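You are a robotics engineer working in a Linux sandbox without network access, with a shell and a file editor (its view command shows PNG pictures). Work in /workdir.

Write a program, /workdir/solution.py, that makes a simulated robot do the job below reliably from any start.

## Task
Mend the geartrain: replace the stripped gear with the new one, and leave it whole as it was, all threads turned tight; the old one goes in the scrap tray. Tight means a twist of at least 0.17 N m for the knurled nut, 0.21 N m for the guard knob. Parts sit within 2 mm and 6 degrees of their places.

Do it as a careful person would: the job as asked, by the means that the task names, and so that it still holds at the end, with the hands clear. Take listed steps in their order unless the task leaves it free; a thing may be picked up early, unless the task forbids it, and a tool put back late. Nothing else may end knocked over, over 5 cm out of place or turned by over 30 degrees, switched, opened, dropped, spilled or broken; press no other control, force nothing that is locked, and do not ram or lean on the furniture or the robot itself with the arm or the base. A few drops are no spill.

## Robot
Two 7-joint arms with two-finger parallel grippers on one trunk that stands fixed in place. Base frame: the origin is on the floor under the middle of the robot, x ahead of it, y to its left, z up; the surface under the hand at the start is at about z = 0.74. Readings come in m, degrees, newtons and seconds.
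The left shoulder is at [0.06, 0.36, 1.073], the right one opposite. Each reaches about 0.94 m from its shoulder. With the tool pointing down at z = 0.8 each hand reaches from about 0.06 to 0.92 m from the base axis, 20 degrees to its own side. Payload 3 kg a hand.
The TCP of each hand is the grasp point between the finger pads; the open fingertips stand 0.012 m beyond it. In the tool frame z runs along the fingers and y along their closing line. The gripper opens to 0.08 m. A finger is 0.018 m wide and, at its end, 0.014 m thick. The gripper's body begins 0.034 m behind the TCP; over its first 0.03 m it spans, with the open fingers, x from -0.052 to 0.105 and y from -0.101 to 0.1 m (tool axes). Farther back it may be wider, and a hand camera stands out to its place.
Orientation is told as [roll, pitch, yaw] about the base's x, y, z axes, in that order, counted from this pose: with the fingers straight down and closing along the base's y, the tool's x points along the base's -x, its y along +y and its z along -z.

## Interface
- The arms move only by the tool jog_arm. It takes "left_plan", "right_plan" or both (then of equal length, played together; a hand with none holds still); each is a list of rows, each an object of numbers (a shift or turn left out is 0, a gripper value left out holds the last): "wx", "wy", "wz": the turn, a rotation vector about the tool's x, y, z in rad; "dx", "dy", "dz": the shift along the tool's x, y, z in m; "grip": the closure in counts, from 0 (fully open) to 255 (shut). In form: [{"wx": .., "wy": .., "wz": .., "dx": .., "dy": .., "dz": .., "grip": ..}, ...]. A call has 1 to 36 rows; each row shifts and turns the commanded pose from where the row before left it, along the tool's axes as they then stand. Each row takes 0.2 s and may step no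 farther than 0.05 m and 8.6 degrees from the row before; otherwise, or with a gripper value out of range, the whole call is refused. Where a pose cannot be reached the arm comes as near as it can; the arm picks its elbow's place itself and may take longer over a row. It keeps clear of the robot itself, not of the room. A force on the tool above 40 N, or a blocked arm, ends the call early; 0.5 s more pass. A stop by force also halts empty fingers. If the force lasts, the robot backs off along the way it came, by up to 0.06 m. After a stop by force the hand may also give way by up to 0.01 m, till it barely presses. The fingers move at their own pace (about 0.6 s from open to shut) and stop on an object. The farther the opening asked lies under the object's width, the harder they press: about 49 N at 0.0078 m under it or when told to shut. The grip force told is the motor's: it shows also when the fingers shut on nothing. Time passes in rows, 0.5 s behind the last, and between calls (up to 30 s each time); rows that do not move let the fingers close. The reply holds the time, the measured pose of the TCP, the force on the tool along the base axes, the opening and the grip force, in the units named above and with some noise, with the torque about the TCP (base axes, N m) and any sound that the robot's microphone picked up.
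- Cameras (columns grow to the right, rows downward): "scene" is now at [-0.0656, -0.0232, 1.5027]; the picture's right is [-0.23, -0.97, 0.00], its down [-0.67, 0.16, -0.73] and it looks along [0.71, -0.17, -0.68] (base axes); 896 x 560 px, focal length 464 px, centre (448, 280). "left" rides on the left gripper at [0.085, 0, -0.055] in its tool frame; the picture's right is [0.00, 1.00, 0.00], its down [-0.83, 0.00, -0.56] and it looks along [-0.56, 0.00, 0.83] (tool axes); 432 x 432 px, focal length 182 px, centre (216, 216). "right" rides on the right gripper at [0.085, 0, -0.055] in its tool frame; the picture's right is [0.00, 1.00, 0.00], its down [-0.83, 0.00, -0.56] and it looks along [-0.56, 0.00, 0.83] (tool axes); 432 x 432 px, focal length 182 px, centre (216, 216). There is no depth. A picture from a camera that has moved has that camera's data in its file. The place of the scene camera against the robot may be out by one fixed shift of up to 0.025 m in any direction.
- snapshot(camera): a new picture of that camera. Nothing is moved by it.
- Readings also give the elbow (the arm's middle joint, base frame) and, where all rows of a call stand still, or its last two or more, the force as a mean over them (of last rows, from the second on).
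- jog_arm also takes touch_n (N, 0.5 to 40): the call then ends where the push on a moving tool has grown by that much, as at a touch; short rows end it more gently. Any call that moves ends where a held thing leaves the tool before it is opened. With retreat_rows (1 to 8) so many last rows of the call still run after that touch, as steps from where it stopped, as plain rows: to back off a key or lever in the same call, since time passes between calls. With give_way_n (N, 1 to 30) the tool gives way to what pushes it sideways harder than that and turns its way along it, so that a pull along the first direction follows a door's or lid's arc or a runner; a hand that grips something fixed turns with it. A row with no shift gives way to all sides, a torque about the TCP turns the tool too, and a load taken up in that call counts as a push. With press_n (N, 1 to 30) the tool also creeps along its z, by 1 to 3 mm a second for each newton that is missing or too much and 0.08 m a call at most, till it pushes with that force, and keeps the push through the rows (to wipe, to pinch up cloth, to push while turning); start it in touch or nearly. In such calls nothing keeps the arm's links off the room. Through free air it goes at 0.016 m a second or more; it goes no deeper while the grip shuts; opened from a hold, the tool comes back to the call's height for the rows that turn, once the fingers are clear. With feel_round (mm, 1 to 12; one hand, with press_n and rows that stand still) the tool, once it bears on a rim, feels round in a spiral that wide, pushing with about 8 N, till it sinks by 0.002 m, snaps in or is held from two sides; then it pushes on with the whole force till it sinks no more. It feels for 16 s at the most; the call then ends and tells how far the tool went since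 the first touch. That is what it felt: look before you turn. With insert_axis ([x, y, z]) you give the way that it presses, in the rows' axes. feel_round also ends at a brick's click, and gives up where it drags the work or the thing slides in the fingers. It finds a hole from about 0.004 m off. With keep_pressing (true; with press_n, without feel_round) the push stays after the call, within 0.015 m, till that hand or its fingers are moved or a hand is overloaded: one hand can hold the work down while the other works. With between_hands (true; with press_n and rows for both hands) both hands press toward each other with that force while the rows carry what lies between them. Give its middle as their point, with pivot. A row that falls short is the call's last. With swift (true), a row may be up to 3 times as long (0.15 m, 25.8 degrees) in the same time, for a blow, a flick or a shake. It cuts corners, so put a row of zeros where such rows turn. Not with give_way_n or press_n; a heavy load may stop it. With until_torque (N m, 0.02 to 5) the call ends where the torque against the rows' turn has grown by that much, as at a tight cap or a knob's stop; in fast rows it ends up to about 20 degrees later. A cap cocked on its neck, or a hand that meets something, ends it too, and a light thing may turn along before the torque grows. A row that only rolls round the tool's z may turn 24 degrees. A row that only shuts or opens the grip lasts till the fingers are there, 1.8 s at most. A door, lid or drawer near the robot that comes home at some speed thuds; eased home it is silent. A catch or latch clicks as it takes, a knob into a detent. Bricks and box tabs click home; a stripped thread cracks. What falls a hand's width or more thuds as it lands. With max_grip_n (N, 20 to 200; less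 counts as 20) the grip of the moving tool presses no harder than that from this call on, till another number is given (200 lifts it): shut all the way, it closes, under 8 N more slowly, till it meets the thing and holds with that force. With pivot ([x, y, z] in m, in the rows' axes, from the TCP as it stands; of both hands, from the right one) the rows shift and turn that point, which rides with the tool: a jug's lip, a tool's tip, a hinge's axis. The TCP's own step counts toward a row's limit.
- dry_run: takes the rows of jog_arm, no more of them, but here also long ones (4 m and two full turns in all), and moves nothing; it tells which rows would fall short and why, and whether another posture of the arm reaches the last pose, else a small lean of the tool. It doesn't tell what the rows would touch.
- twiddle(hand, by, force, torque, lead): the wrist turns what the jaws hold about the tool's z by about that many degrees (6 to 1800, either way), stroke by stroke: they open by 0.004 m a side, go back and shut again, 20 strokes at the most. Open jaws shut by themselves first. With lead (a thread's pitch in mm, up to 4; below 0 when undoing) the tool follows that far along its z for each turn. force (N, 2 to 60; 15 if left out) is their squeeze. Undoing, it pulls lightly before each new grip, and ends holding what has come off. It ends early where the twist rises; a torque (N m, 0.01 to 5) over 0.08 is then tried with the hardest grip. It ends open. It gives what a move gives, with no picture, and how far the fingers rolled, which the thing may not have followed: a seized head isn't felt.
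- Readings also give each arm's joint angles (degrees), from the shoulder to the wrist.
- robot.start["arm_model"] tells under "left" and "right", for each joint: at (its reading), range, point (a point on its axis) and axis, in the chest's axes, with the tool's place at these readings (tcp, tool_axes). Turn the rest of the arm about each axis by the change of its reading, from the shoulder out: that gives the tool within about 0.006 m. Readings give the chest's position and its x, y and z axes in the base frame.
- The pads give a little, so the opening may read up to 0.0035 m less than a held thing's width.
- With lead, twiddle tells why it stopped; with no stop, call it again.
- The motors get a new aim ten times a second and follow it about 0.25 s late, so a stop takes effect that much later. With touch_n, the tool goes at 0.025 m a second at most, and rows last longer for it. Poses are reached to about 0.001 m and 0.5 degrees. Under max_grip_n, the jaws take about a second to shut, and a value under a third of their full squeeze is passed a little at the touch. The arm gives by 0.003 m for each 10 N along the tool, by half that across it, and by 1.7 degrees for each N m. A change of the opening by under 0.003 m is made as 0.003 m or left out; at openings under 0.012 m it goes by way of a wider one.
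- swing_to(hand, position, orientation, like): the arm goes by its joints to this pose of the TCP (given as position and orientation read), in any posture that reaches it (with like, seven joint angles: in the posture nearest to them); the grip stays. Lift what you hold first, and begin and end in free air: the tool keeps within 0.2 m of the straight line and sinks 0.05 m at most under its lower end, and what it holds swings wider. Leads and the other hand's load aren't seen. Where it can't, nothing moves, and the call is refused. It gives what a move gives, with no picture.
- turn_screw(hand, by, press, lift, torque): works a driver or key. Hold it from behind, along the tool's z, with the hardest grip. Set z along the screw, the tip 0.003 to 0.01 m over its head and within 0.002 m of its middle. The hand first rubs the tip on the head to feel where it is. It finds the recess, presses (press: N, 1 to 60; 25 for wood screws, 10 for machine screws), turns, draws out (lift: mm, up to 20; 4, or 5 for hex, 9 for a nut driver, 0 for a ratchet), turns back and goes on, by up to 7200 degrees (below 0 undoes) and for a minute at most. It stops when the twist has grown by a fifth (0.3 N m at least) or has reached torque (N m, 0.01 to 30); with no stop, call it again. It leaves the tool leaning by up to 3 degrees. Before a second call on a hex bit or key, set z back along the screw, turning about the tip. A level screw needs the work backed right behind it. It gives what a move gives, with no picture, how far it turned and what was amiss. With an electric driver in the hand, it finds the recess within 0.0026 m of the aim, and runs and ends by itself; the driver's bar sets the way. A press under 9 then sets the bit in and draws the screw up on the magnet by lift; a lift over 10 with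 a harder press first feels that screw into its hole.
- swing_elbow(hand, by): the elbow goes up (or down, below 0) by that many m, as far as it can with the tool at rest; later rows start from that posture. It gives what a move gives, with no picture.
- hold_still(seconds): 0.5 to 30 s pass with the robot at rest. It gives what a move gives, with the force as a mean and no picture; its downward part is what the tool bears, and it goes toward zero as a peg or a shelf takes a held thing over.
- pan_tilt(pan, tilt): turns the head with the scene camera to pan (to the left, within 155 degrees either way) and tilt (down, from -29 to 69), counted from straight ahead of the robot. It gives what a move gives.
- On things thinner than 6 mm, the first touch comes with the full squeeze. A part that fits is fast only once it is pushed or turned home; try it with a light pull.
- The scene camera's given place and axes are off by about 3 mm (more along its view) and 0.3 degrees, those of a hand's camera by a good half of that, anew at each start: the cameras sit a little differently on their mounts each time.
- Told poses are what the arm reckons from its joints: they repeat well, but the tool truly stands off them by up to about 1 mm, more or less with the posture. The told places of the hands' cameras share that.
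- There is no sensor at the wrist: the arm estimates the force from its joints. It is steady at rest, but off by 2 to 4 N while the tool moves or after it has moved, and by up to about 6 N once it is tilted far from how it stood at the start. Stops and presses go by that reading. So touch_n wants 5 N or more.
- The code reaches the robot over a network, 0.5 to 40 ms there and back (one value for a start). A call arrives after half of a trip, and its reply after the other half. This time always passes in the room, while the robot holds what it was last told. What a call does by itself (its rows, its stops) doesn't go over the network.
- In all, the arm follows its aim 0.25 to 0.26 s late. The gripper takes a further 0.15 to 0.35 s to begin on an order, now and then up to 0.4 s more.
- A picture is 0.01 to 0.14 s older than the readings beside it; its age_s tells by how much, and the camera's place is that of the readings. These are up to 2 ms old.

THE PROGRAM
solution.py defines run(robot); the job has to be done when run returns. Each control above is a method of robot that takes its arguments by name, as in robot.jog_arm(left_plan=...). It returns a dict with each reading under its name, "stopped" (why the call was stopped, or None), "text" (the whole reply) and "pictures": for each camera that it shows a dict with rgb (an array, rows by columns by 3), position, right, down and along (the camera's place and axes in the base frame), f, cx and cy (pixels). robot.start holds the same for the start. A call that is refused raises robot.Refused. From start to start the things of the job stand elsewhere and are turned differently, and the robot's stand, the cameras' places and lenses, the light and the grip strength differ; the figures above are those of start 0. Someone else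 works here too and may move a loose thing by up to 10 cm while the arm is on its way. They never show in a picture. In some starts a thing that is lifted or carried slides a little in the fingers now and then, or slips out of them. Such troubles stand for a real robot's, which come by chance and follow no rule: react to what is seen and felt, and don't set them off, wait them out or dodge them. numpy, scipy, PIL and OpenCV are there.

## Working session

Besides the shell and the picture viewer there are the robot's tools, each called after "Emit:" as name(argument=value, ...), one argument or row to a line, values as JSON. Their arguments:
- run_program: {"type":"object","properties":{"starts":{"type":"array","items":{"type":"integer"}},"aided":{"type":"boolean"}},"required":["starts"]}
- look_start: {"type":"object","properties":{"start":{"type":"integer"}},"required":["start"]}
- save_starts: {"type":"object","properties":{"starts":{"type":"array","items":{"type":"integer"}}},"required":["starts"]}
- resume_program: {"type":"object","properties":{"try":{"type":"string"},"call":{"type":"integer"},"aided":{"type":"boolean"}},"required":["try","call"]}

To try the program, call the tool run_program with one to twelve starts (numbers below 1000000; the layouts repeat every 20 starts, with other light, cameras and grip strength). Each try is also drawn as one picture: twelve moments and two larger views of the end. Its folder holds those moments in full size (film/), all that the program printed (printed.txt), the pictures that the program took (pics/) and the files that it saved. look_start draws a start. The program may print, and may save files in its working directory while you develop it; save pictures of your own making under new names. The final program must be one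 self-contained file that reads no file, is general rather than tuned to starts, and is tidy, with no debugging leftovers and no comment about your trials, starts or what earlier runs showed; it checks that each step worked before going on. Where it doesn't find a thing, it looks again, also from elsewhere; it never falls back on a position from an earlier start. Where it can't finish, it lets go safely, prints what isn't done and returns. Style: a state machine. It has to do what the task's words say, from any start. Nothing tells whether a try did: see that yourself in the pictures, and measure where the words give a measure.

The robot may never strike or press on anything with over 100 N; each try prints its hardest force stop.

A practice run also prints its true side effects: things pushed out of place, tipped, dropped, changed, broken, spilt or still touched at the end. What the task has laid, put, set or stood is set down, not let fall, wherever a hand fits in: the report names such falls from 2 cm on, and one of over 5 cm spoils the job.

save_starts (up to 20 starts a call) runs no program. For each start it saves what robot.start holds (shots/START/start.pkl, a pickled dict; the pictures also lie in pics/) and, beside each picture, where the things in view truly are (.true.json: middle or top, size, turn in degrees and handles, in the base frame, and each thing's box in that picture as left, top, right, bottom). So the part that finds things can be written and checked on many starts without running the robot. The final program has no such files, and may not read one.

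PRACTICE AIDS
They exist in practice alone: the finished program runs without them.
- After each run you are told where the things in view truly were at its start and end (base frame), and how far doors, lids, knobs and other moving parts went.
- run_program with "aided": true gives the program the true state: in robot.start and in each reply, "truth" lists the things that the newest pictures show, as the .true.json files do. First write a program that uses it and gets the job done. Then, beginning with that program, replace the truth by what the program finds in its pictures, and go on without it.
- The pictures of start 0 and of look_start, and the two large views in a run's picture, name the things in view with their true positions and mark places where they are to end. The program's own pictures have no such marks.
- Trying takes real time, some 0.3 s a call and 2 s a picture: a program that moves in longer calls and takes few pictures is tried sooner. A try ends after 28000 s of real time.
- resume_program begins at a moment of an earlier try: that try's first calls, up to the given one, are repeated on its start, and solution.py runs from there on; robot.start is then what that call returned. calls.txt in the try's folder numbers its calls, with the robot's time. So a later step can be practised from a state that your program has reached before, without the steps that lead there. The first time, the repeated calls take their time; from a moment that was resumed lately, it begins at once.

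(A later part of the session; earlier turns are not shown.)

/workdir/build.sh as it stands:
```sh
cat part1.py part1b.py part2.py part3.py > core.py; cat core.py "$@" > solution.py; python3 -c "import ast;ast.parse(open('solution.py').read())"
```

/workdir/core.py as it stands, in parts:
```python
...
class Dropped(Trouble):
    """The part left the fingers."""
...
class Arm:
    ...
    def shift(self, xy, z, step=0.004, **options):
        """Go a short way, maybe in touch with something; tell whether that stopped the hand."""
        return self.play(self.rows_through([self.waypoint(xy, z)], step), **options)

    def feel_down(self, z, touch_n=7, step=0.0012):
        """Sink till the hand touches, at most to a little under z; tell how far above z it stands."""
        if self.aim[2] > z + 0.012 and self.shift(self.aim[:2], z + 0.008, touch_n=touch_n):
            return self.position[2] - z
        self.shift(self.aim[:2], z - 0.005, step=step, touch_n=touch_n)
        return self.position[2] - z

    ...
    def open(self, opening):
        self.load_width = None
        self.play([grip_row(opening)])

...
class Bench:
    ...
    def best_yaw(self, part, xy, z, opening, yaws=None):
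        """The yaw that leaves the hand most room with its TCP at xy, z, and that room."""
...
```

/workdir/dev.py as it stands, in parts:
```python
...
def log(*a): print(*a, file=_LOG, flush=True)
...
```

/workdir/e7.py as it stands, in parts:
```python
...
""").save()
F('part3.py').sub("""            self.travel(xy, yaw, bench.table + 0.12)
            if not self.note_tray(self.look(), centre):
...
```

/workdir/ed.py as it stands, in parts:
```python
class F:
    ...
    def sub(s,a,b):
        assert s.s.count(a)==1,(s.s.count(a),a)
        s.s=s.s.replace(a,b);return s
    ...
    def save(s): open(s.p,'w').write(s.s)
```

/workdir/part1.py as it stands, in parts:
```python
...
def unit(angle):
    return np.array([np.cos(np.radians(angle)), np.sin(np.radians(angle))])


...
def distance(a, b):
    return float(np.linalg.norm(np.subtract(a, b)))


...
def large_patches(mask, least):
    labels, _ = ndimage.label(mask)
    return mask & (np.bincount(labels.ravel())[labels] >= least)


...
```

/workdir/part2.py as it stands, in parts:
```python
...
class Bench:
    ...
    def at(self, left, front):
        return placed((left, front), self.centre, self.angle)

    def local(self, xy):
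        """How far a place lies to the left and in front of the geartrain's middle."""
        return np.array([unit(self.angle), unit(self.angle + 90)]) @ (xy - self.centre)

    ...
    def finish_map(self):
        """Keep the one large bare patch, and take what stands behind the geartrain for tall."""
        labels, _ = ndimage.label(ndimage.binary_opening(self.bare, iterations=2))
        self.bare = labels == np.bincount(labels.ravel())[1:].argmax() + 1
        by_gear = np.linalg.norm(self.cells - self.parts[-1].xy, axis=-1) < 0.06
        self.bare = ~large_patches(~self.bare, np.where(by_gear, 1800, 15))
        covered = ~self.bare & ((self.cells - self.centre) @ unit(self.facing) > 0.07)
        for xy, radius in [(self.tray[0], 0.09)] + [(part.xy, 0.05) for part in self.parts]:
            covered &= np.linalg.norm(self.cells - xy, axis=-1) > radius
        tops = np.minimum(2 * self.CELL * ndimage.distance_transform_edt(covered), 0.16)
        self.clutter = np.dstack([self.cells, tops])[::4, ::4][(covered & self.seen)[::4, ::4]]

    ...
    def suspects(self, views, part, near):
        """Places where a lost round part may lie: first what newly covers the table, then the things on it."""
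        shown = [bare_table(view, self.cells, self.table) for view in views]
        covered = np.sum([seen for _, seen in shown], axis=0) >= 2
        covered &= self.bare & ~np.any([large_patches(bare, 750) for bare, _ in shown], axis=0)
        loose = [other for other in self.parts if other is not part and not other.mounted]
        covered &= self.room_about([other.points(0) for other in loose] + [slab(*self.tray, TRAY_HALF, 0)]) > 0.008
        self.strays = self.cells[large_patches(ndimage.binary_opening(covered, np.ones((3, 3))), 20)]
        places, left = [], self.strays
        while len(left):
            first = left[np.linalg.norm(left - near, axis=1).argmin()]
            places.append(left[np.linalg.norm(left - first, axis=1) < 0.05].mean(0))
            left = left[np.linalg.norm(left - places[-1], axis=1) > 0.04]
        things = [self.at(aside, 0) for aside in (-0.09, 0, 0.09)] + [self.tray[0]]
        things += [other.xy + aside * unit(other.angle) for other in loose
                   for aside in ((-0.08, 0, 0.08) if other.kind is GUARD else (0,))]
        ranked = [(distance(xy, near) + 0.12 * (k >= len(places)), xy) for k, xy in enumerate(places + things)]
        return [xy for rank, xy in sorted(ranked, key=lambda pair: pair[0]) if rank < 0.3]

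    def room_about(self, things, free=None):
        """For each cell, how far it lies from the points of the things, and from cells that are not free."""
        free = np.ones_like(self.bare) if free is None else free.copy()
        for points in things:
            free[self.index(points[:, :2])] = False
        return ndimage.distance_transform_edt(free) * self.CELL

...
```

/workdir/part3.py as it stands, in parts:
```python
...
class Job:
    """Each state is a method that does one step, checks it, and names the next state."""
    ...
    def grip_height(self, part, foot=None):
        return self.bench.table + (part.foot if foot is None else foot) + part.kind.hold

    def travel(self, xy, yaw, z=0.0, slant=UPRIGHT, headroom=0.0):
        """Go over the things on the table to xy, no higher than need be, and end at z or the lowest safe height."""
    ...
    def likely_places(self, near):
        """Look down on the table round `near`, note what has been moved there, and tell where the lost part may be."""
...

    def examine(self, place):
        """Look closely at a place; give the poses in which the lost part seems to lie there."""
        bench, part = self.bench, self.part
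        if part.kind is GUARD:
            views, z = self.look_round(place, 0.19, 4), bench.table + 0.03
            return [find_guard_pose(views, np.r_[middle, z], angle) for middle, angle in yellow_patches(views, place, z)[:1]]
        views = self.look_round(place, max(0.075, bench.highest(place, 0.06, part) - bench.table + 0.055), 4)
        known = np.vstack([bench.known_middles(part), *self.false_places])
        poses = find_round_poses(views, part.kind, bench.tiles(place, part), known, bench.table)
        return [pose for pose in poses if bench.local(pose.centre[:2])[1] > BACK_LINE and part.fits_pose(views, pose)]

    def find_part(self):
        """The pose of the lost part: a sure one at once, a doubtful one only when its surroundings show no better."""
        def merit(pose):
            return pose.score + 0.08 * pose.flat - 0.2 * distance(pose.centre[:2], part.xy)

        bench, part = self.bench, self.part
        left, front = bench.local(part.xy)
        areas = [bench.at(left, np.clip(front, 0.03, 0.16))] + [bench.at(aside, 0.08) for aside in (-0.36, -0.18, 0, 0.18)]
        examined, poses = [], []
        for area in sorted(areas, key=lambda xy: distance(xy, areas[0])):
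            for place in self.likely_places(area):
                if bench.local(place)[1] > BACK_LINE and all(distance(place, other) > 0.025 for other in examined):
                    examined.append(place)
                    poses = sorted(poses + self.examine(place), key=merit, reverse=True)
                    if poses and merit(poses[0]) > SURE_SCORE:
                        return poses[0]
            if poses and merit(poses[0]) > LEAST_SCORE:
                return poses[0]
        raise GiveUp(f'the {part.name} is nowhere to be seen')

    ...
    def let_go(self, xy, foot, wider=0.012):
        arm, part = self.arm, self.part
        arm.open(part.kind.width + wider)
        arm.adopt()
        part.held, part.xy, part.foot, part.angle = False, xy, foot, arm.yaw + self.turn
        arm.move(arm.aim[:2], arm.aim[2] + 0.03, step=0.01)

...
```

```bash
cd /workdir && sed -n 1,110p part1.py && grep -n "TILE\b" part1b.py part1.py | head && sed -n 1,168p part2.py
```

```text
"""Mend the geartrain: take it apart, swap the stripped gear for the new one, and screw it together again.

The right hand does the work, guided by its own camera. A state machine takes each part through one errand
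(park it, scrap it or fit it) and goes back to looking for the part whenever it is not where it should be.
Lengths are in metres and angles in degrees.
"""
import functools
import itertools
from dataclasses import dataclass
from enum import Enum, auto

import cv2
import numpy as np
from scipy import ndimage, optimize
from scipy.spatial.transform import Rotation


@dataclass(frozen=True)
class Kind:
    """Shape of a part. Its top face is a ring from bore to rim; it is gripped with the TCP `hold` above its foot.

    A round part is a stack of drums (radius, bottom, top). In plain view, its outline scores about `match`.
    """
    height: float
    radius: float
    rim: float
    bore: float
    width: float
    hold: float
    match: float
    drums: tuple = ()


KNOB = Kind(height=0.019, radius=0.015, rim=0.0128, bore=0.0041, width=0.0288, hold=0.015, match=0.67,
            drums=((0.009, 0, 0.006), (0.0142, 0.006, 0.018)))
NUT = Kind(height=0.013, radius=0.012, rim=0.0111, bore=0.0043, width=0.0217, hold=0.014, match=0.85,
           drums=((0.0113, 0, 0.013),))
COLLAR = Kind(height=0.008, radius=0.012, rim=0.0120, bore=0.0043, width=0.0229, hold=0.0138, match=0.75,
              drums=((0.012, 0, 0.008),))
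GEAR = Kind(height=0.022, radius=0.028, rim=0.0128, bore=0.0069, width=0.0253, hold=0.025, match=0.56,
            drums=((0.026, 0, 0.010), (0.0128, 0.010, 0.022)))
GUARD = Kind(height=0.005, radius=0.029, rim=0.0290, bore=0.0048, width=0.0136, hold=0.020, match=0.65)

# The geartrain. Heights count from the table.
PLATE_HALF, PLATE_TOP = (0.124, 0.045), 0.016
GUARD_HALF, HANDLE_HALF, HANDLE_TOP = (0.113, 0.0287), (0.021, 0.008), 0.027
POST_OFFSET, POST_TOP, SHAFT_TOP = 0.096, 0.091, 0.061
SEAT = {GEAR: 0.020, COLLAR: 0.042, NUT: 0.050, GUARD: 0.075, KNOB: 0.080}
TEETH, TEETH_TOP, PITCH_RADIUS_PER_TOOTH = 26, 0.010, 0.001
THREAD_PITCH, THREAD_LENGTH = 0.00125, 0.0075
TRAY_HALF, TRAY_TOP, TRAY_FLOOR = (0.06, 0.05), 0.028, 0.004

# Parts are carried along a lane in front of the geartrain, and parked in a row in front of that.
# Tall things stand behind the back line.
LANE, PARKING_ROW, BACK_LINE = 0.08, 0.165, -0.12

# A lost part is looked for in cubes of the size TILE, and taken with the fingers GRIP_ROOM wider than it is.
TILE, GRIP_ROOM = 0.021, 0.014

# The robot.
TABLE_GUESS = 0.74
SHOULDER, SHOULDER_HEIGHT = np.array([0.06, -0.36]), 1.073
REACH, WRIST_LENGTH = 0.79, 0.23
LEFT_HAND_REST = (0.42, 0.42, 1.12)
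UP, TOOL_DOWN, UPRIGHT = np.array([0.0, 0.0, 1.0]), np.diag([-1.0, 1.0, -1.0]), (0.0, 0.0)
FINGER_TIP, PALM, FULL_OPENING = 0.0124, 0.034, 0.08
CAMERA_AXES = ('right', 'down', 'along')
ROWS_ABOVE_FINGERS, ROWS_ABOVE_PALM, COLUMNS_BETWEEN_FINGERS = 262, 362, (156, 276)


class Trouble(Exception):
    """A step did not work out and has to be tried anew."""


class Dropped(Trouble):
    """The part left the fingers."""


class GiveUp(Exception):
    """The job cannot be finished."""


# ---------------------------------------------------------------------------------------------- geometry

def unit(angle):
    return np.array([np.cos(np.radians(angle)), np.sin(np.radians(angle))])


def bearing(vector):
    return np.degrees(np.arctan2(vector[1], vector[0]))


def distance(a, b):
    return float(np.linalg.norm(np.subtract(a, b)))


def wrap(angle, period=360.0):
    return (angle + period / 2) % period - period / 2


def placed(local, centre, angle):
    """Points of a frame that stands at `centre`, turned by `angle`."""
    return np.asarray(centre) + np.asarray(local) @ np.array([unit(angle), unit(angle + 90)])


def grid(centre, half, step):
    ticks = np.arange(-round(half / step), round(half / step) + 1) * step
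    return np.dstack(np.meshgrid(centre[0] + ticks, centre[1] + ticks, indexing='ij'))


part1b.py:92:    axes, shifts, guesses = sphere(100)[:50 * len(kind.drums)], cube(TILE / 2 - 0.0015, 0.003), []
part1.py:57:# A lost part is looked for in cubes of the size TILE, and taken with the fingers GRIP_ROOM wider than it is.
part1.py:58:TILE, GRIP_ROOM = 0.021, 0.014


def calibrate(sightings, places, z):
    """Camera mount and feature places that best explain sightings (picture, feature number, pixel) on the level z."""
    def misfit(guess):
        mount, lift, features = guess[:6], guess[6], guess[7:].reshape(-1, 2)
        errors = [(View(picture, mount).on_level(pixel, z + lift) - features[k]) / (0.002 * (picture['position'][2] - z))
                  for picture, k, pixel in sightings]
        return np.r_[np.ravel(errors), mount[:3] / 0.003, mount[3:] / 0.004, lift / 0.0003]

    best = optimize.least_squares(misfit, np.r_[np.zeros(7), np.ravel(places)], x_scale=0.001, loss='soft_l1').x
    return best[:6], best[7:].reshape(-1, 2)


# --------------------------------------------------------------------------------------------------- arm

def row(shift=(0, 0, 0), turn=(0, 0, 0)):
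    return {key: float(value) for key, value in zip(('dx', 'dy', 'dz', 'wx', 'wy', 'wz'), (*shift, *turn))}


def grip_row(opening):
    return {**row(), 'grip': float(np.clip(255 * (1 - opening / FULL_OPENING), 0, 255))}


def twist_rows(clockwise, per_row=22.5):
    """Rows that roll the tool and follow the lead of the thread."""
    count = int(np.ceil(abs(clockwise) / per_row))
    return [row((0, 0, THREAD_PITCH * clockwise / 360 / count), (0, 0, np.radians(clockwise) / count))] * count


class Arm:
    """The right arm. Rows start from the commanded pose, so that pose is tracked as the aim."""

    def __init__(self, robot):
        self.robot = robot
        self.reading = robot.start
        self.load_width = None
        self.aim, self.aim_axes = self.position, self.axes
        picture = robot.start['pictures']['right']
        self.camera = np.array([picture['position'] - self.position, *(picture[key] for key in CAMERA_AXES)]) @ self.axes

    @property
    def position(self):
        return np.array(self.reading['right_position'], float)

    @property
    def axes(self):
        return read_axes(self.reading['right_orientation'])

    @property
    def opening(self):
        return self.reading['right_gripper_width']

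    @property
    def yaw(self):
        return attitude(self.aim[:2], self.aim_axes)[0]

    @property
    def slant(self):
        return attitude(self.aim[:2], self.aim_axes)[1]

    @property
    def squeezing(self):
        return self.reading['right_grip_force'] > 5

    def adopt(self, share=1.0):
        """Pull the aim toward the measured pose; right only while nothing loads the hand."""
        turn = Rotation.from_matrix(self.aim_axes.T @ self.axes).as_rotvec()
        self.aim = self.aim + share * (self.position - self.aim)
        self.aim_axes = self.aim_axes @ Rotation.from_rotvec(share ** 2 * turn).as_matrix()

    def note(self, reading):
        self.reading = reading
        if self.load_width and self.opening < max(self.load_width - 0.006, 0.0006):
            self.load_width = None
            self.adopt()
            raise Dropped('it slipped out of the fingers')

    def play(self, rows, **options):
        """Run the rows; tell whether something stopped them."""
        for first in range(0, len(rows), 36):
            plan = rows[first:first + 36]
            reading = self.robot.jog_arm(right_plan=plan, **options)
            for step in plan:
                self.aim = self.aim + self.aim_axes @ [step['dx'], step['dy'], step['dz']]
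                self.aim_axes = self.aim_axes @ Rotation.from_rotvec([step['wx'], step['wy'], step['wz']]).as_matrix()
            self.note(reading)
            if reading['stopped'] or 'feel_round' in options:
                self.adopt()
                return bool(reading['stopped'])
            if 'press_n' in options:
                self.aim[2] = self.position[2]
        return False

    def waypoint(self, xy, z, yaw=None):
        return np.r_[xy, z, self.yaw if yaw is None else yaw, self.slant]

    def rows_through(self, waypoints, step):
        """Rows that lead the aim through waypoints (x, y, z, yaw, roll, pitch) in straight lines."""
        rows, position, axes = [], self.aim, self.aim_axes
        for start, goal in itertools.pairwise([self.waypoint(position[:2], position[2]), *waypoints]):
            count = int(max(distance(start[:3], goal[:3]) / step, distance(start[3:], goal[3:]) / 8)) + 1
            for point in np.linspace(start, goal, count + 1)[1:]:
                turn = Rotation.from_matrix(axes.T @ tool_axes(point[:2], point[3], point[4:])).as_rotvec()
                pieces = int(np.degrees(np.linalg.norm(turn)) / 8.4) + 1
                for _ in range(pieces):
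                    rows.append(row((point[:3] - position) @ axes / pieces, turn / pieces))
                    axes = axes @ Rotation.from_rotvec(turn / pieces).as_matrix()
                position = point[:3]
        return rows

    def follow(self, waypoints, step=0.025, **options):
        """Go through free air."""
        stopped = self.play(self.rows_through(waypoints, step), **options)
        if stopped or distance(self.position, self.aim) > 0.005:
            self.adopt()
            raise Trouble('the hand did not get where it was going')
        self.adopt(0.5)

    def move(self, xy, z, yaw=None, **options):
        self.follow([self.waypoint(xy, z, yaw)], **options)

    def shift(self, xy, z, step=0.004, **options):
        """Go a short way, maybe in touch with something; tell whether that stopped the hand."""
        return self.play(self.rows_through([self.waypoint(xy, z)], step), **options)

    def feel_down(self, z, touch_n=7, step=0.0012):
        """Sink till the hand touches, at most to a little under z; tell how far above z it stands."""
        if self.aim[2] > z + 0.012 and self.shift(self.aim[:2], z + 0.008, touch_n=touch_n):
            return self.position[2] - z
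        self.shift(self.aim[:2], z - 0.005, step=step, touch_n=touch_n)
        return self.position[2] - z

    def roll_to(self, yaw):
        """Spin the open hand about its own axis."""
        rows = [{**step, 'dz': 0.0} for step in twist_rows(self.yaw - yaw)] if abs(self.yaw - yaw) > 1 else []
        if self.play(rows):
            raise Trouble('the wrist was stopped')
        self.adopt(0.5)

    def open(self, opening):
        self.load_width = None
        self.play([grip_row(opening)])

    def shut(self):
        self.play([grip_row(0)])

    def comes_along(self, lift):
        """Pull gently at the gripped part; if its thread holds it, give way again."""
        start = self.position[2]
        self.play([row((0, 0, -lift / 2))] * 2 + [row()])
        if self.position[2] - start > 0.4 * lift:
            return True
        self.shift(self.aim[:2], start)
        return False

    def picture(self):
        """A picture from the hand, with the camera placed by the pose of the tool that it rides on."""
        self.note(self.robot.hold_still(seconds=0.5))
        picture = self.robot.snapshot(camera='right')['pictures']['right']
        place, *axes = self.camera @ self.axes.T
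        return {**picture, 'position': self.position + place, **dict(zip(CAMERA_AXES, axes))}

    def rest_left_hand(self):
        way = (LEFT_HAND_REST - np.array(self.reading['left_position'])) @ read_axes(self.reading['left_orientation'])
        count = int(np.linalg.norm(way) / 0.04) + 1
        self.note(self.robot.jog_arm(left_plan=[row(way / count)] * count))
```

```bash
cd /workdir && cat runs/036_start417/printed.txt; sed -n 1,5p runs/036_start417/calls.txt | cut -c1-250; grep -c . runs/036_start417/calls.txt; cat ed.py; cat /tmp/m.py
```

```text
Pick the collar: the hand did not get where it was going.
Pick the right knob: it is not where it was.
The geartrain is mended and the stripped gear is in the scrap tray.
1 1.9 s jog_arm
2 1.9 s snapshot
3 3.9 s jog_arm
4 4.9 s hold_still
5 4.9 s snapshot
593
class F:
    def __init__(s,p): s.p=p;s.s=open(p).read()
    def sub(s,a,b):
        assert s.s.count(a)==1,(s.s.count(a),a)
        s.s=s.s.replace(a,b);return s
    def between(s,a,b,new):
        i=s.s.index(a);j=s.s.index(b,i) if b else len(s.s);s.s=s.s[:i]+new+s.s[j:];return s
    def save(s): open(s.p,'w').write(s.s)
import sys,glob,json,cv2,numpy as np
d=sys.argv[1]; a,b=int(sys.argv[2]),int(sys.argv[3]); cols=int(sys.argv[4]); sc=float(sys.argv[5]) if len(sys.argv)>5 else 0.7
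fs=[f for f in sorted(glob.glob(f'runs/{d}/pics/*_right.png')) if a<=int(f.split('/')[-1][:3])<=b]
ims=[]
for f in fs:
    im=cv2.resize(cv2.imread(f),None,fx=sc,fy=sc,interpolation=cv2.INTER_AREA); j=json.load(open(f[:-3]+'json'))
    cv2.putText(im,f.split('/')[-1][:3]+' '+str(np.round(j['position'],2).tolist()),(3,14),0,0.42,(0,255,255),1); ims.append(im)
while len(ims)%cols: ims.append(np.zeros_like(ims[0]))
cv2.imwrite('view/a.png',np.vstack([np.hstack(ims[i:i+cols]) for i in range(0,len(ims),cols)]))
```

```bash
cd /workdir && ls runs/036_start417/pics | grep png | sed -n '1,400p' | tr '\n' ' ' | cut -c1-2500; python3 /tmp/m.py 036_start417 305 345 5 0.7
```

```text
000_left.png 000_right.png 000_scene.png 002_scene.png 005_right.png 009_right.png 012_right.png 016_right.png 032_right.png 036_right.png 040_right.png 043_right.png 047_right.png 051_right.png 055_right.png 058_right.png 108_right.png 117_right.png 162_right.png 171_right.png 178_right.png 187_right.png 190_right.png 193_right.png 196_right.png 200_right.png 242_right.png 251_right.png 258_right.png 266_right.png 270_right.png 276_right.png 286_right.png 289_right.png 293_right.png 296_right.png 300_right.png 306_right.png 314_right.png 318_right.png 324_right.png 327_right.png 330_right.png 333_right.png 336_right.png 340_right.png 343_right.png 347_right.png 350_right.png 354_right.png 359_right.png 368_right.png 371_right.png 375_right.png 380_right.png 452_right.png 456_right.png 459_right.png 463_right.png 468_right.png 477_right.png 482_right.png 485_right.png 488_right.png 491_right.png 494_right.png 497_right.png 500_right.png 505_right.png 508_right.png 512_right.png 517_right.png 573_right.png 577_right.png 580_right.png 584_right.png 590_right.png 644_right.png 647_right.png 
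```

View /workdir/view/a.png

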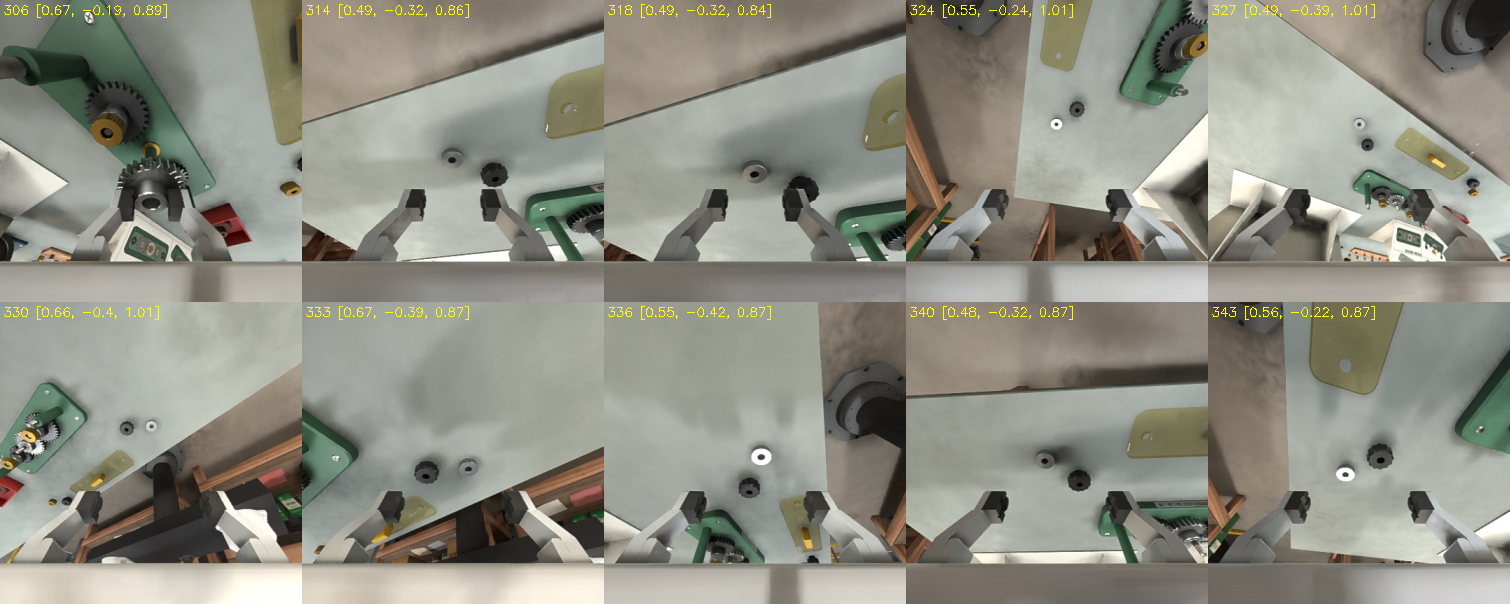

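```bash
cd /workdir && python3 - <<'E'
from ed import F
F('part2.py').sub('''        self.bare = ~large_patches(~self.bare, np.where(by_gear, 1800, 15))
''','''        self.bare = ~large_patches(~self.bare, np.where(by_gear, 1800, 15))
''').sub('''        things = [self.at(aside, 0) for aside in (-0.09, 0, 0.09)] + [self.tray[0]]
''','''        things = [part.xy, self.tray[0]] + [self.at(aside, 0) for aside in (-0.09, 0, 0.09)]
''').sub('''    def room_about(self, things, free=None):
''','''    def hidden_places(self, near):
        """Places round the geartrain and the tray that they hide from a look at the whole table, nearest first."""
        places = [self.at(aside, -0.08) for aside in (-0.09, 0, 0.09)] + [self.at(aside, 0) for aside in (-0.17, 0.17)]
        places += [self.at(aside, 0.08) for aside in (-0.09, 0, 0.09)]
        places += [self.tray[0] + 0.085 * unit(self.facing + turn) for turn in (0, -90, 90)]
        return sorted(places, key=lambda xy: distance(xy, near))

    def room_about(self, things, free=None):
''').save()
F('part3.py').sub('''    def examine(self, place):
''','''    def search_rounds(self):
        """Lists of places to examine: area by area, and last the places that are hidden from above."""
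        bench = self.bench
        left, front = bench.local(self.part.xy)
        areas = [bench.at(left, np.clip(front, 0.03, 0.16))] + [bench.at(aside, 0.08) for aside in (-0.36, -0.18, 0, 0.18)]
        for area in sorted(areas, key=lambda xy: distance(xy, areas[0])):
            yield self.likely_places(area)
        yield bench.hidden_places(self.part.xy)

    def examine(self, place):
''').sub('''        left, front = bench.local(part.xy)
        areas = [bench.at(left, np.clip(front, 0.03, 0.16))] + [bench.at(aside, 0.08) for aside in (-0.36, -0.18, 0, 0.18)]
        examined, poses = [], []
        for area in sorted(areas, key=lambda xy: distance(xy, areas[0])):
            for place in self.likely_places(area):
''','''        examined, poses = [], []
        for places in self.search_rounds():
            for place in places:
''').save()
E
cat inject.py; cat dev.py; sed -n 110,200p part1.py | grep -n "def wrist_range" -A12; grep -n "def large_patches" -A8 part1.py; grep -n "def bare_table" -A22 part1.py
```

```text
# ======================= INJECTED DROPS =======================
_CHANCE = {'guard': 0.7}
_orig_play = Arm.play
def _play(self, rows, **options):
    j = self.robot.job
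    if not hasattr(j, 'rng'):
        j.rng = np.random.default_rng(int(self.robot.start['pictures']['right']['rgb'].sum()) + _SEED); j.planned = None; j.drop_in = None
    if j.part and j.planned != len(j.errands):
        j.planned = len(j.errands)
        j.drop_in = int(j.rng.integers(2, 20)) if j.rng.random() < _CHANCE.get(j.part.name, 0.45) else None
    carrying = sys._getframe(1).f_code.co_name == 'follow' and j.part and j.part.held and self.load_width and j.drop_in is not None and not j.askew
    if carrying:
        if len(rows) > j.drop_in:
            k, j.drop_in, w = j.drop_in, None, self.load_width
            _orig_play(self, rows[:k]); self.load_width = None
            log('DROP', j.part.name, 'local', (j.bench.local(self.position[:2]) * 1e3).round().tolist(), 'z', round((self.position[2] - 0.74) * 1e3))
            _orig_play(self, [grip_row(self.opening + 0.007), row(), row(), row()]); self.load_width = w
            return _orig_play(self, [grip_row(0)], **options)
        j.drop_in -= len(rows)
    return _orig_play(self, rows, **options)
Arm.play = _play
_SEED = 0


# ======================= DEV HOOKS =======================
import pickle, sys, traceback
_LOG = open('log.txt', 'w')
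def log(*a): print(*a, file=_LOG, flush=True)
def _who(n=4):
    f = sys._getframe(2); out = []
    while f and len(out) < n:
        if f.f_code.co_name not in ('play', 'picture', 'look', 'run', '<lambda>', 'follow', '_w', '<module>', '_run_code', '<listcomp>'): out.append(f.f_code.co_name)
        f = f.f_back
    return '<'.join(out[:n])
class _Robot:
    def __init__(s, r): s.r = r; s.start = r.start; s.Refused = r.Refused; s.k = 0; s.job = None; s.n = 0
    def __getattr__(s, name):
        def call(**k):
            l = getattr(s.r, name)(**k); s.n += 1
            if name == 'hold_still': return l
            if name == 'snapshot':
                s.last_truth = l.get('truth'); s.k += 1; j = s.job; l = {**j.arm.reading, **l}; tag = getattr(j, 'tag', None) or _who(3).replace('<', '-')
                pic = dict(l['pictures'][k['camera']])
                if k['camera'] == 'right':
                    c = j.arm.camera @ j.arm.axes.T; pic.update(position=j.arm.position + c[0], right=c[1], down=c[2], along=c[3])
                pic['rgb'] = cv2.imencode('.png', np.asarray(pic['rgb']))[1].tobytes()
                pickle.dump(dict(pic=pic, truth=l.get('truth'), p=np.array(l['right_position']), R=read_axes(l['right_orientation']), w=l['right_gripper_width'], mount=j.mount, white=j.white,
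                                 part=j.part and dict(name=j.part.name, xy=j.part.xy, foot=j.part.foot, angle=j.part.angle, held=j.part.held), table=j.bench and j.bench.table), open('%03d_%s.pkl' % (s.k, tag), 'wb'))
                log(s.n, 'PIC', s.k, tag, 't', l['time'])
                if l.get('truth') and j.part:
                    key = {KNOB: 'guard knob', NUT: 'knurled nut', COLLAR: 'thrust collar', GUARD: 'gear guard', GEAR: j.part.name}[j.part.kind]
                    t = [x for x in l['truth'] if x['name'] == key]
                    if t:
                        t = min(t, key=lambda x: distance(x['centre'], l['right_position'])); log('     TRUE', key, t['centre'], t['yaw'], t['tilt'])
                return l
            ex = [x for x in l['text'].split('\n') if not x.startswith(('left', 'right', 'time', 'chest', 'head', 'stop'))]
            st = (l['stopped'] or '').replace('the force on the tool ', '').replace(' (right hand)', '')[:75]
            log(s.n, _who(3), 't', l['time'], 'p', l['right_position'], 'o', l['right_orientation'], 'F', l['right_wrist_force'], 'Tz', l['right_ft_torque'][2], 'w', l['right_gripper_width'], 'g', l['right_grip_force'],
                {a: b for a, b in k.items() if 'plan' not in a} or '', st, ex or '')
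            return l
        return call
def _trace(cls, name):
    f = getattr(cls, name)
    def _w(*a, **k):
        r = f(*a, **k); log('   >', name, np.round(r, 4).tolist() if isinstance(r, np.ndarray) else str(r)[:150]); return r
    setattr(cls, name, _w)
for _n in ('seen_in_hand', 'spot_part', 'ring_near', 'after', 'sits_home', 'stands_twist', 'note_tray'): _trace(Job, _n)
for _n in ('best_yaw', 'free_spot'): _trace(Bench, _n) if _n == 'free_spot' else None
def _pose(p): return 'c %s axis %s tilt %.0f score %.2f' % (p.centre.round(4).tolist(), p.axes[:, 2].round(2).tolist(), p.tilt, p.score)
def _fancy(cls, name, fmt):
    f = getattr(cls, name)
    def _w(*a, **k):
        import time; t = time.process_time(); r = f(*a, **k); log('   >>', name, fmt(r), 'cpu %.1f' % (time.process_time() - t)); return r
    setattr(cls, name, _w)
def _ori(ax): return Rotation.from_matrix(ax @ TOOL_DOWN.T).as_euler('xyz', degrees=True).round(0).tolist()
_fancy(Job, 'likely_places', lambda r: np.round(r, 3).tolist())
_fancy(Job, 'examine', lambda r: [_pose(p) for p in r[:2]])
_fancy(Job, 'find_part', _pose)
_fancy(Job, 'pick_yaw', lambda r: np.round(r, 4).tolist())
_fancy(Bench, 'plan_grip', lambda r: 'p %s o %s w %.4f' % (r[0].round(4).tolist(), _ori(r[1]), r[2]))
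_fancy(Bench, 'plan_release', lambda r: 'p %s o %s' % (r[0].round(4).tolist(), _ori(r[1])))
def _state(name):
    f = getattr(Job, name)
    def _w(self):
        log('== STATE', name, self.part and self.part.name)
        r = f(self)
        if name == 'measure': log('   table', self.bench.table, 'mount', self.mount.round(4), 'posts', np.round(self.bench.posts, 4).tolist(), 'tray', self.bench.tray)
        if name == 'identify': log('   shaft', self.named('nut').home.round(4), self.bench.shafts)
        if name == 'map': np.savez_compressed('map.npz', bare=self.bench.bare, seen=self.bench.seen, clutter=self.bench.clutter, centre=self.bench.centre)
        return r
    setattr(Job, name, _w)
for _s in State:
    if _s is not State.DONE: _state(_s.name.lower())
def run(robot):
    r = _Robot(robot); j = Job(r); r.job = j
    try: j.run()
    except Exception: print(traceback.format_exc()[-500:]); log(traceback.format_exc())
_sd = Job.stand_down
def _sd2(self): log(traceback.format_exc()); return _sd(self)
Job.stand_down = _sd2
40:def wrist_range(xy):
41-    """The yaws that the wrist takes with ease over a place."""
42-    outward = bearing(xy - SHOULDER)
43-    return outward - 80, outward + 140
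44-
45-
46-def lean_at(xy):
47-    """How far (rad) the tool has to lean outward to reach a place."""
48-    return float(np.clip((distance(xy, SHOULDER) - REACH) / 0.19, 0, 0.6))
49-
50-
51-def leaning(xy):
52-    return Rotation.from_rotvec(np.r_[lean_at(xy) * unit(bearing(xy - SHOULDER) - 90), 0.0]).as_matrix()
402:def large_patches(mask, least):
403-    labels, _ = ndimage.label(mask)
404-    return mask & (np.bincount(labels.ravel())[labels] >= least)
405-
406-
407-def bare_table(view, xy, z):
408-    """Which places show smooth, grey table top, and which the picture shows at all."""
409-    rgb, seen = view.sample(xy, z)
410-    log = cv2.GaussianBlur(np.log(rgb + 15), (0, 0), 1.0)
407:def bare_table(view, xy, z):
408-    """Which places show smooth, grey table top, and which the picture shows at all."""
409-    rgb, seen = view.sample(xy, z)
410-    log = cv2.GaussianBlur(np.log(rgb + 15), (0, 0), 1.0)
411-    rough = np.linalg.norm(np.gradient(log, axis=(0, 1)), axis=(0, 3)) > 0.045
412-    tinted = np.ptp(cv2.GaussianBlur(log, (0, 0), 1.5), axis=-1) > 0.09
413-    return seen & ~rough & ~tinted, seen
```

```bash
cd /workdir && cat > hide.py <<'E'


# ======================= HIDDEN DROPS =======================
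_park, _fit = Job.park, Job.fit
def _park2(self):
    arm, bench, part = self.arm, self.bench, self.part
    done = self.__dict__.setdefault('hidden', set())
    if part.name in ('right knob', 'collar') and part.name not in done:
        done.add(part.name)
        rng = np.random.default_rng(int(self.robot.start['pictures']['right']['rgb'].sum()) + len(done))
        for _ in range(50):
            spot = bench.at(rng.uniform(-0.1, 0.1), rng.uniform(-0.085, -0.068))
            yaw, room = bench.best_yaw(part, spot, self.grip_height(part, 0.0), part.kind.width + 0.012)
            if room > 0.003: break
        else:
            log('NO HIDING PLACE', room); return _park(self)
        log('HIDE', part.name, bench.local(spot).round(3), spot.round(4), 'room', room)
        self.travel(spot, yaw); arm.feel_down(self.grip_height(part, 0.0)); self.let_go(spot, 0.0)
        self.travel(bench.at(bench.local(spot)[0], 0.04), yaw)
        raise Dropped('(hidden)')
    return _park(self)
def _fit2(self):
    done = self.__dict__.setdefault('hidden', set())
    if self.part.name == 'new gear' and 'new gear' not in done:
        done.add('new gear'); log('DROP gear at its place')
        self.arm.open(self.arm.opening + 0.01); self.arm.shift(self.arm.aim[:2], self.arm.aim[2] + 0.03)
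        raise Dropped('(at its place)')
    return _fit(self)
Job.park, Job.fit = _park2, _fit2
E
sh build.sh dev.py hide.py && cat rec.sh
```

```text
# rec.sh run start : the recovery episodes in short
grep -E "after|== STATE (recover|search|seize|stand)|>> (likely|examine|find_part|plan_)|DROP|SETUP" runs/$1_start$2/log.txt | cut -c1-${3:-230}
```

Emit:
run_program(
  starts=[414,14,3,6],
)

```text
start 414: the program ran to its end; ended at 1076 s after 658 calls; force stops 1, the hardest at 40 N; side effects: none; picture: runs/037_start414/film.png
truly, at the start (base frame, m): small gear middle [0.665, -0.176, 0.771], turned -90.0 degrees; thrust collar middle [0.665, -0.176, 0.786], turned -90.0 degrees; new gear middle [0.584, -0.361, 0.751], turned -77.0 degrees; thrust collar middle [0.665, -0.222, 0.786], turned -90.0 degrees; large gear middle [0.665, -0.276, 0.771], turned -90.0 degrees; thrust collar middle [0.665, -0.276, 0.786], turned -90.0 degrees; gear guard middle [0.665, -0.23, 0.828], turned -90.0 degrees; knurled nut middle [0.665, -0.176, 0.797], turned -90.0 degrees; knurled nut middle [0.665, -0.222, 0.797], turned -90.0 degrees; knurled nut middle [0.665, -0.276, 0.797], turned -90.0 degrees; guard knob middle [0.665, -0.134, 0.829], turned -90.0 degrees; guard knob middle [0.665, -0.326, 0.829], turned -90.0 degrees; stripped gear middle [0.665, -0.222, 0.771], turned -90.0 degrees; scrap tray top [0.67, 0.03, 0.744], turned -90.0 degrees; scrap tray middle [0.67, 0.03, 0.754], turned -90.0 degrees; gear leaflet middle [0.893, 0.016, 0.873], turned -90.0 degrees
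truly, at the end (base frame, m): small gear middle [0.665, -0.176, 0.771], turned -90.0 degrees; thrust collar middle [0.665, -0.176, 0.786], turned -90.0 degrees; new gear middle [0.665, -0.222, 0.771], turned -35.0 degrees; thrust collar middle [0.665, -0.221, 0.786], turned -50.0 degrees; large gear middle [0.665, -0.276, 0.771], turned -90.0 degrees; thrust collar middle [0.665, -0.276, 0.786], turned -90.0 degrees; gear guard middle [0.666, -0.23, 0.828], turned -90.0 degrees; knurled nut middle [0.665, -0.176, 0.797], turned -90.0 degrees; knurled nut middle [0.665, -0.222, 0.797], turned -68.0 degrees; knurled nut middle [0.665, -0.276, 0.797], turned -90.0 degrees; guard knob middle [0.665, -0.134, 0.829], turned -82.0 degrees; guard knob middle [0.665, -0.326, 0.829], turned -85.0 degrees; stripped gear middle [0.668, 0.03, 0.755], turned -135.0 degrees; scrap tray top [0.67, 0.03, 0.744], turned -90.0 degrees; scrap tray middle [0.67, 0.03, 0.754], turned -90.0 degrees; fuse cover middle [0.62, 0.495, 0.776], turned -90.0 degrees
Park the collar: it slipped out of the fingers.
Fit the new gear: (at its place).
Fit the collar: it slipped out of the fingers.
Fit the right knob: it slid in the fingers.
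The geartrain is mended and the stripped gear is in the scrap tray.

start 14: the program ran to its end; ended at 935 s after 561 calls; force stops 0; side effects: none; picture: runs/037_start14/film.png
truly, at the start (base frame, m): small gear middle [0.665, -0.176, 0.771], turned -90.0 degrees; thrust collar middle [0.665, -0.176, 0.786], turned -90.0 degrees; new gear middle [0.584, -0.361, 0.751], turned -77.0 degrees; thrust collar middle [0.665, -0.222, 0.786], turned -90.0 degrees; large gear middle [0.665, -0.276, 0.771], turned -90.0 degrees; thrust collar middle [0.665, -0.276, 0.786], turned -90.0 degrees; gear guard middle [0.665, -0.23, 0.828], turned -90.0 degrees; knurled nut middle [0.665, -0.176, 0.797], turned -90.0 degrees; knurled nut middle [0.665, -0.222, 0.797], turned -90.0 degrees; knurled nut middle [0.665, -0.276, 0.797], turned -90.0 degrees; guard knob middle [0.665, -0.134, 0.829], turned -90.0 degrees; guard knob middle [0.665, -0.326, 0.829], turned -90.0 degrees; stripped gear middle [0.665, -0.222, 0.771], turned -90.0 degrees; scrap tray top [0.67, 0.03, 0.744], turned -90.0 degrees; scrap tray middle [0.67, 0.03, 0.754], turned -90.0 degrees; gear leaflet middle [0.893, 0.016, 0.873], turned -90.0 degrees
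truly, at the end (base frame, m): small gear middle [0.665, -0.176, 0.771], turned -90.0 degrees; thrust collar middle [0.665, -0.176, 0.786], turned -90.0 degrees; new gear middle [0.665, -0.222, 0.771], turned -34.0 degrees; thrust collar middle [0.665, -0.222, 0.786], turned -91.0 degrees; large gear middle [0.665, -0.276, 0.771], turned -90.0 degrees; thrust collar middle [0.665, -0.276, 0.786], turned -90.0 degrees; gear guard middle [0.666, -0.23, 0.828], turned -90.0 degrees; knurled nut middle [0.665, -0.176, 0.797], turned -90.0 degrees; knurled nut middle [0.665, -0.222, 0.797], turned -63.0 degrees; knurled nut middle [0.665, -0.276, 0.797], turned -90.0 degrees; guard knob middle [0.665, -0.134, 0.829], turned -74.0 degrees; guard knob middle [0.665, -0.326, 0.829], turned -76.0 degrees; stripped gear middle [0.67, 0.029, 0.755], turned -135.0 degrees; scrap tray top [0.67, 0.03, 0.744], turned -90.0 degrees; scrap tray middle [0.67, 0.03, 0.754], turned -90.0 degrees; fuse cover middle [0.62, 0.495, 0.776], turned -90.0 degrees
Fit the new gear: (at its place).
The geartrain is mended and the stripped gear is in the scrap tray.

start 3: the program ran to its end; ended at 1169 s after 705 calls; force stops 0; side effects: none; picture: runs/037_start3/film.png
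truly, at the start (base frame, m): small gear middle [0.665, -0.026, 0.771], turned -90.0 degrees; thrust collar middle [0.665, -0.026, 0.786], turned -90.0 degrees; new gear middle [0.581, -0.298, 0.751], turned 25.0 degrees; thrust collar middle [0.665, -0.072, 0.786], turned -90.0 degrees; large gear middle [0.665, -0.126, 0.771], turned -90.0 degrees; thrust collar middle [0.665, -0.126, 0.786], turned -90.0 degrees; gear guard middle [0.665, -0.08, 0.828], turned -90.0 degrees; knurled nut middle [0.665, -0.026, 0.797], turned -90.0 degrees; knurled nut middle [0.665, -0.072, 0.797], turned -90.0 degrees; knurled nut middle [0.665, -0.126, 0.797], turned -90.0 degrees; guard knob middle [0.665, 0.016, 0.829], turned -90.0 degrees; guard knob middle [0.665, -0.176, 0.829], turned -90.0 degrees; stripped gear middle [0.665, -0.072, 0.771], turned -90.0 degrees; scrap tray top [0.708, 0.102, 0.744], turned -179.0 degrees; scrap tray middle [0.708, 0.102, 0.754], turned -179.0 degrees; gear leaflet middle [0.934, 0.157, 0.873], turned -94.0 degrees
truly, at the end (base frame, m): small gear middle [0.665, -0.026, 0.771], turned -90.0 degrees; thrust collar middle [0.665, -0.026, 0.786], turned -90.0 degrees; new gear middle [0.665, -0.072, 0.771], turned 76.0 degrees; thrust collar middle [0.666, -0.072, 0.786], turned -93.0 degrees; large gear middle [0.665, -0.126, 0.771], turned -90.0 degrees; thrust collar middle [0.665, -0.126, 0.786], turned -90.0 degrees; gear guard middle [0.665, -0.08, 0.828], turned -90.0 degrees; knurled nut middle [0.665, -0.026, 0.797], turned -90.0 degrees; knurled nut middle [0.665, -0.072, 0.797], turned 47.0 degrees; knurled nut middle [0.665, -0.126, 0.797], turned -90.0 degrees; guard knob middle [0.665, 0.016, 0.829], turned -30.0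 degrees; guard knob middle [0.665, -0.176, 0.829], turned -77.0 degrees; stripped gear middle [0.706, 0.1, 0.755], turned -50.0 degrees; scrap tray top [0.708, 0.102, 0.744], turned -179.0 degrees; scrap tray middle [0.708, 0.102, 0.754], turned -179.0 degrees
Park the left knob: it slipped out of the fingers.
Park the left knob: it slipped out of the fingers.
Fit the new gear: (at its place).
Fit the nut: it slipped out of the fingers.
Fit the guard: it slipped out of the fingers.
The geartrain is mended and the stripped gear is in the scrap tray.

start 6: the program ran to its end; ended at 946 s after 560 calls; force stops 0; side effects: none; picture: runs/037_start6/film.png
truly, at the start (base frame, m): small gear middle [0.665, -0.126, 0.771], turned -90.0 degrees; thrust collar middle [0.665, -0.126, 0.786], turned -90.0 degrees; new gear middle [0.569, -0.229, 0.751], turned 17.0 degrees; thrust collar middle [0.665, -0.172, 0.786], turned -90.0 degrees; large gear middle [0.665, -0.226, 0.771], turned -90.0 degrees; thrust collar middle [0.665, -0.226, 0.786], turned -90.0 degrees; gear guard middle [0.665, -0.18, 0.828], turned -90.0 degrees; knurled nut middle [0.665, -0.126, 0.797], turned -90.0 degrees; knurled nut middle [0.665, -0.172, 0.797], turned -90.0 degrees; knurled nut middle [0.665, -0.226, 0.797], turned -90.0 degrees; guard knob middle [0.665, -0.084, 0.829], turned -90.0 degrees; guard knob middle [0.665, -0.276, 0.829], turned -90.0 degrees; stripped gear middle [0.665, -0.172, 0.771], turned -90.0 degrees; scrap tray top [0.67, 0.08, 0.744], turned -90.0 degrees; scrap tray middle [0.67, 0.08, 0.754], turned -90.0 degrees
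truly, at the end (base frame, m): small gear middle [0.665, -0.126, 0.771], turned -90.0 degrees; thrust collar middle [0.665, -0.126, 0.786], turned -90.0 degrees; new gear middle [0.665, -0.172, 0.771], turned 62.0 degrees; thrust collar middle [0.666, -0.172, 0.786], turned -91.0 degrees; large gear middle [0.665, -0.226, 0.771], turned -90.0 degrees; thrust collar middle [0.665, -0.226, 0.786], turned -90.0 degrees; gear guard middle [0.665, -0.181, 0.828], turned -90.0 degrees; knurled nut middle [0.665, -0.126, 0.797], turned -90.0 degrees; knurled nut middle [0.665, -0.172, 0.797], turned -66.0 degrees; knurled nut middle [0.665, -0.226, 0.797], turned -90.0 degrees; guard knob middle [0.665, -0.084, 0.829], turned -78.0 degrees; guard knob middle [0.665, -0.276, 0.829], turned -83.0 degrees; stripped gear middle [0.668, 0.08, 0.755], turned -135.0 degrees; scrap tray top [0.67, 0.08, 0.744], turned -90.0 degrees; scrap tray middle [0.67, 0.08, 0.754], turned -90.0 degrees; fuse cover middle [0.62, 0.545, 0.776], turned -90.0 degrees
Fit the new gear: (at its place).
The geartrain is mended and the stripped gear is in the scrap tray.
```

```bash
cd /workdir && grep -h "HID" runs/037_start*/log.txt; grep -n "40 N\|above\|overload" runs/037_start414/log.txt | cut -c1-330; sh rec.sh 037 414 200
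```

```text
NO HIDING PLACE -0.02100255992373016
NO HIDING PLACE -0.009548082248694603
NO HIDING PLACE -0.021611008647376004
NO HIDING PLACE -0.008704747085273423
NO HIDING PLACE -0.021143683741761267
NO HIDING PLACE -0.010118783251632148
NO HIDING PLACE -0.020591859357809682
NO HIDING PLACE -0.013580261120453288
26:20 shift<feel_down<measure t 35.4 p [0.5351, -0.1489, 0.7526] o [0.0, 0.0, 10.0] F [-0.3, 0.2, -1.3] Tz 0.07 w 0.0205 g 0.1 {'touch_n': 6} stopped in row 10: passed its limit at 40 N (the readings are from after th 
20 shift<feel_down<measure t 35.4 p [0.5351, -0.1489, 0.7526] o [0.0, 0.0, 10.0] F [-0.3, 0.2, -1.3] Tz 0.07 w 0.0205 g 0.1 {'touch_n': 6} stopped in row 10: passed its limit at 40 N (the readings are
   > after State.RECOVER
== STATE recover collar
== STATE search collar
   >> likely_places [[0.585, -0.243], [0.585, -0.274], [0.584, -0.36], [0.665, -0.23], [0.665, -0.32], [0.501, -0.311], [0.501, -0.231], [0.823, -0.188], [0.501, -0.39], [0.501, -0.151], [0.816, -0.13
   >> examine ['c [0.5857, -0.2445, 0.7444] axis [-0.01, 0.01, 1.0] tilt 1 score 1.07', 'c [0.5841, -0.2441, 0.7476] axis [0.34, -0.59, 0.74] tilt 43 score 0.54'] cpu 2.6
   >> find_part c [0.5857, -0.2445, 0.7444] axis [-0.01, 0.01, 1.0] tilt 1 score 1.07 cpu 3.1
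DROP gear at its place
   > after State.RECOVER
== STATE recover new gear
== STATE search new gear
   >> likely_places [[0.584, -0.36], [0.501, -0.39], [0.665, -0.32], [0.5, -0.31], [0.525, -0.44], [0.665, -0.23], [0.5, -0.23]] cpu 0.4
   >> examine ['c [0.5837, -0.3602, 0.7498] axis [0.05, -0.02, 1.0] tilt 3 score 1.01', 'c [0.5839, -0.3606, 0.75] axis [-0.02, -0.07, -1.0] tilt 176 score 0.48'] cpu 6.5
   >> find_part c [0.5837, -0.3602, 0.7498] axis [0.05, -0.02, 1.0] tilt 3 score 1.01 cpu 6.9
   > after State.RECOVER
== STATE recover collar
== STATE search collar
   >> likely_places [[0.586, -0.279], [0.585, -0.252], [0.665, -0.23], [0.502, -0.231], [0.671, -0.049], [0.502, -0.311], [0.665, -0.32], [0.49, -0.045], [0.502, -0.151], [0.665, -0.14], [0.795, -0.07
   >> examine ['c [0.5839, -0.2768, 0.744] axis [0.0, -0.05, 1.0] tilt 3 score 1.07', 'c [0.5971, -0.2872, 0.7698] axis [0.69, -0.05, 0.72] tilt 44 score 0.55'] cpu 3.0
   >> find_part c [0.5839, -0.2768, 0.744] axis [0.0, -0.05, 1.0] tilt 3 score 1.07 cpu 3.4
   > after State.RECOVER
== STATE recover right knob
```

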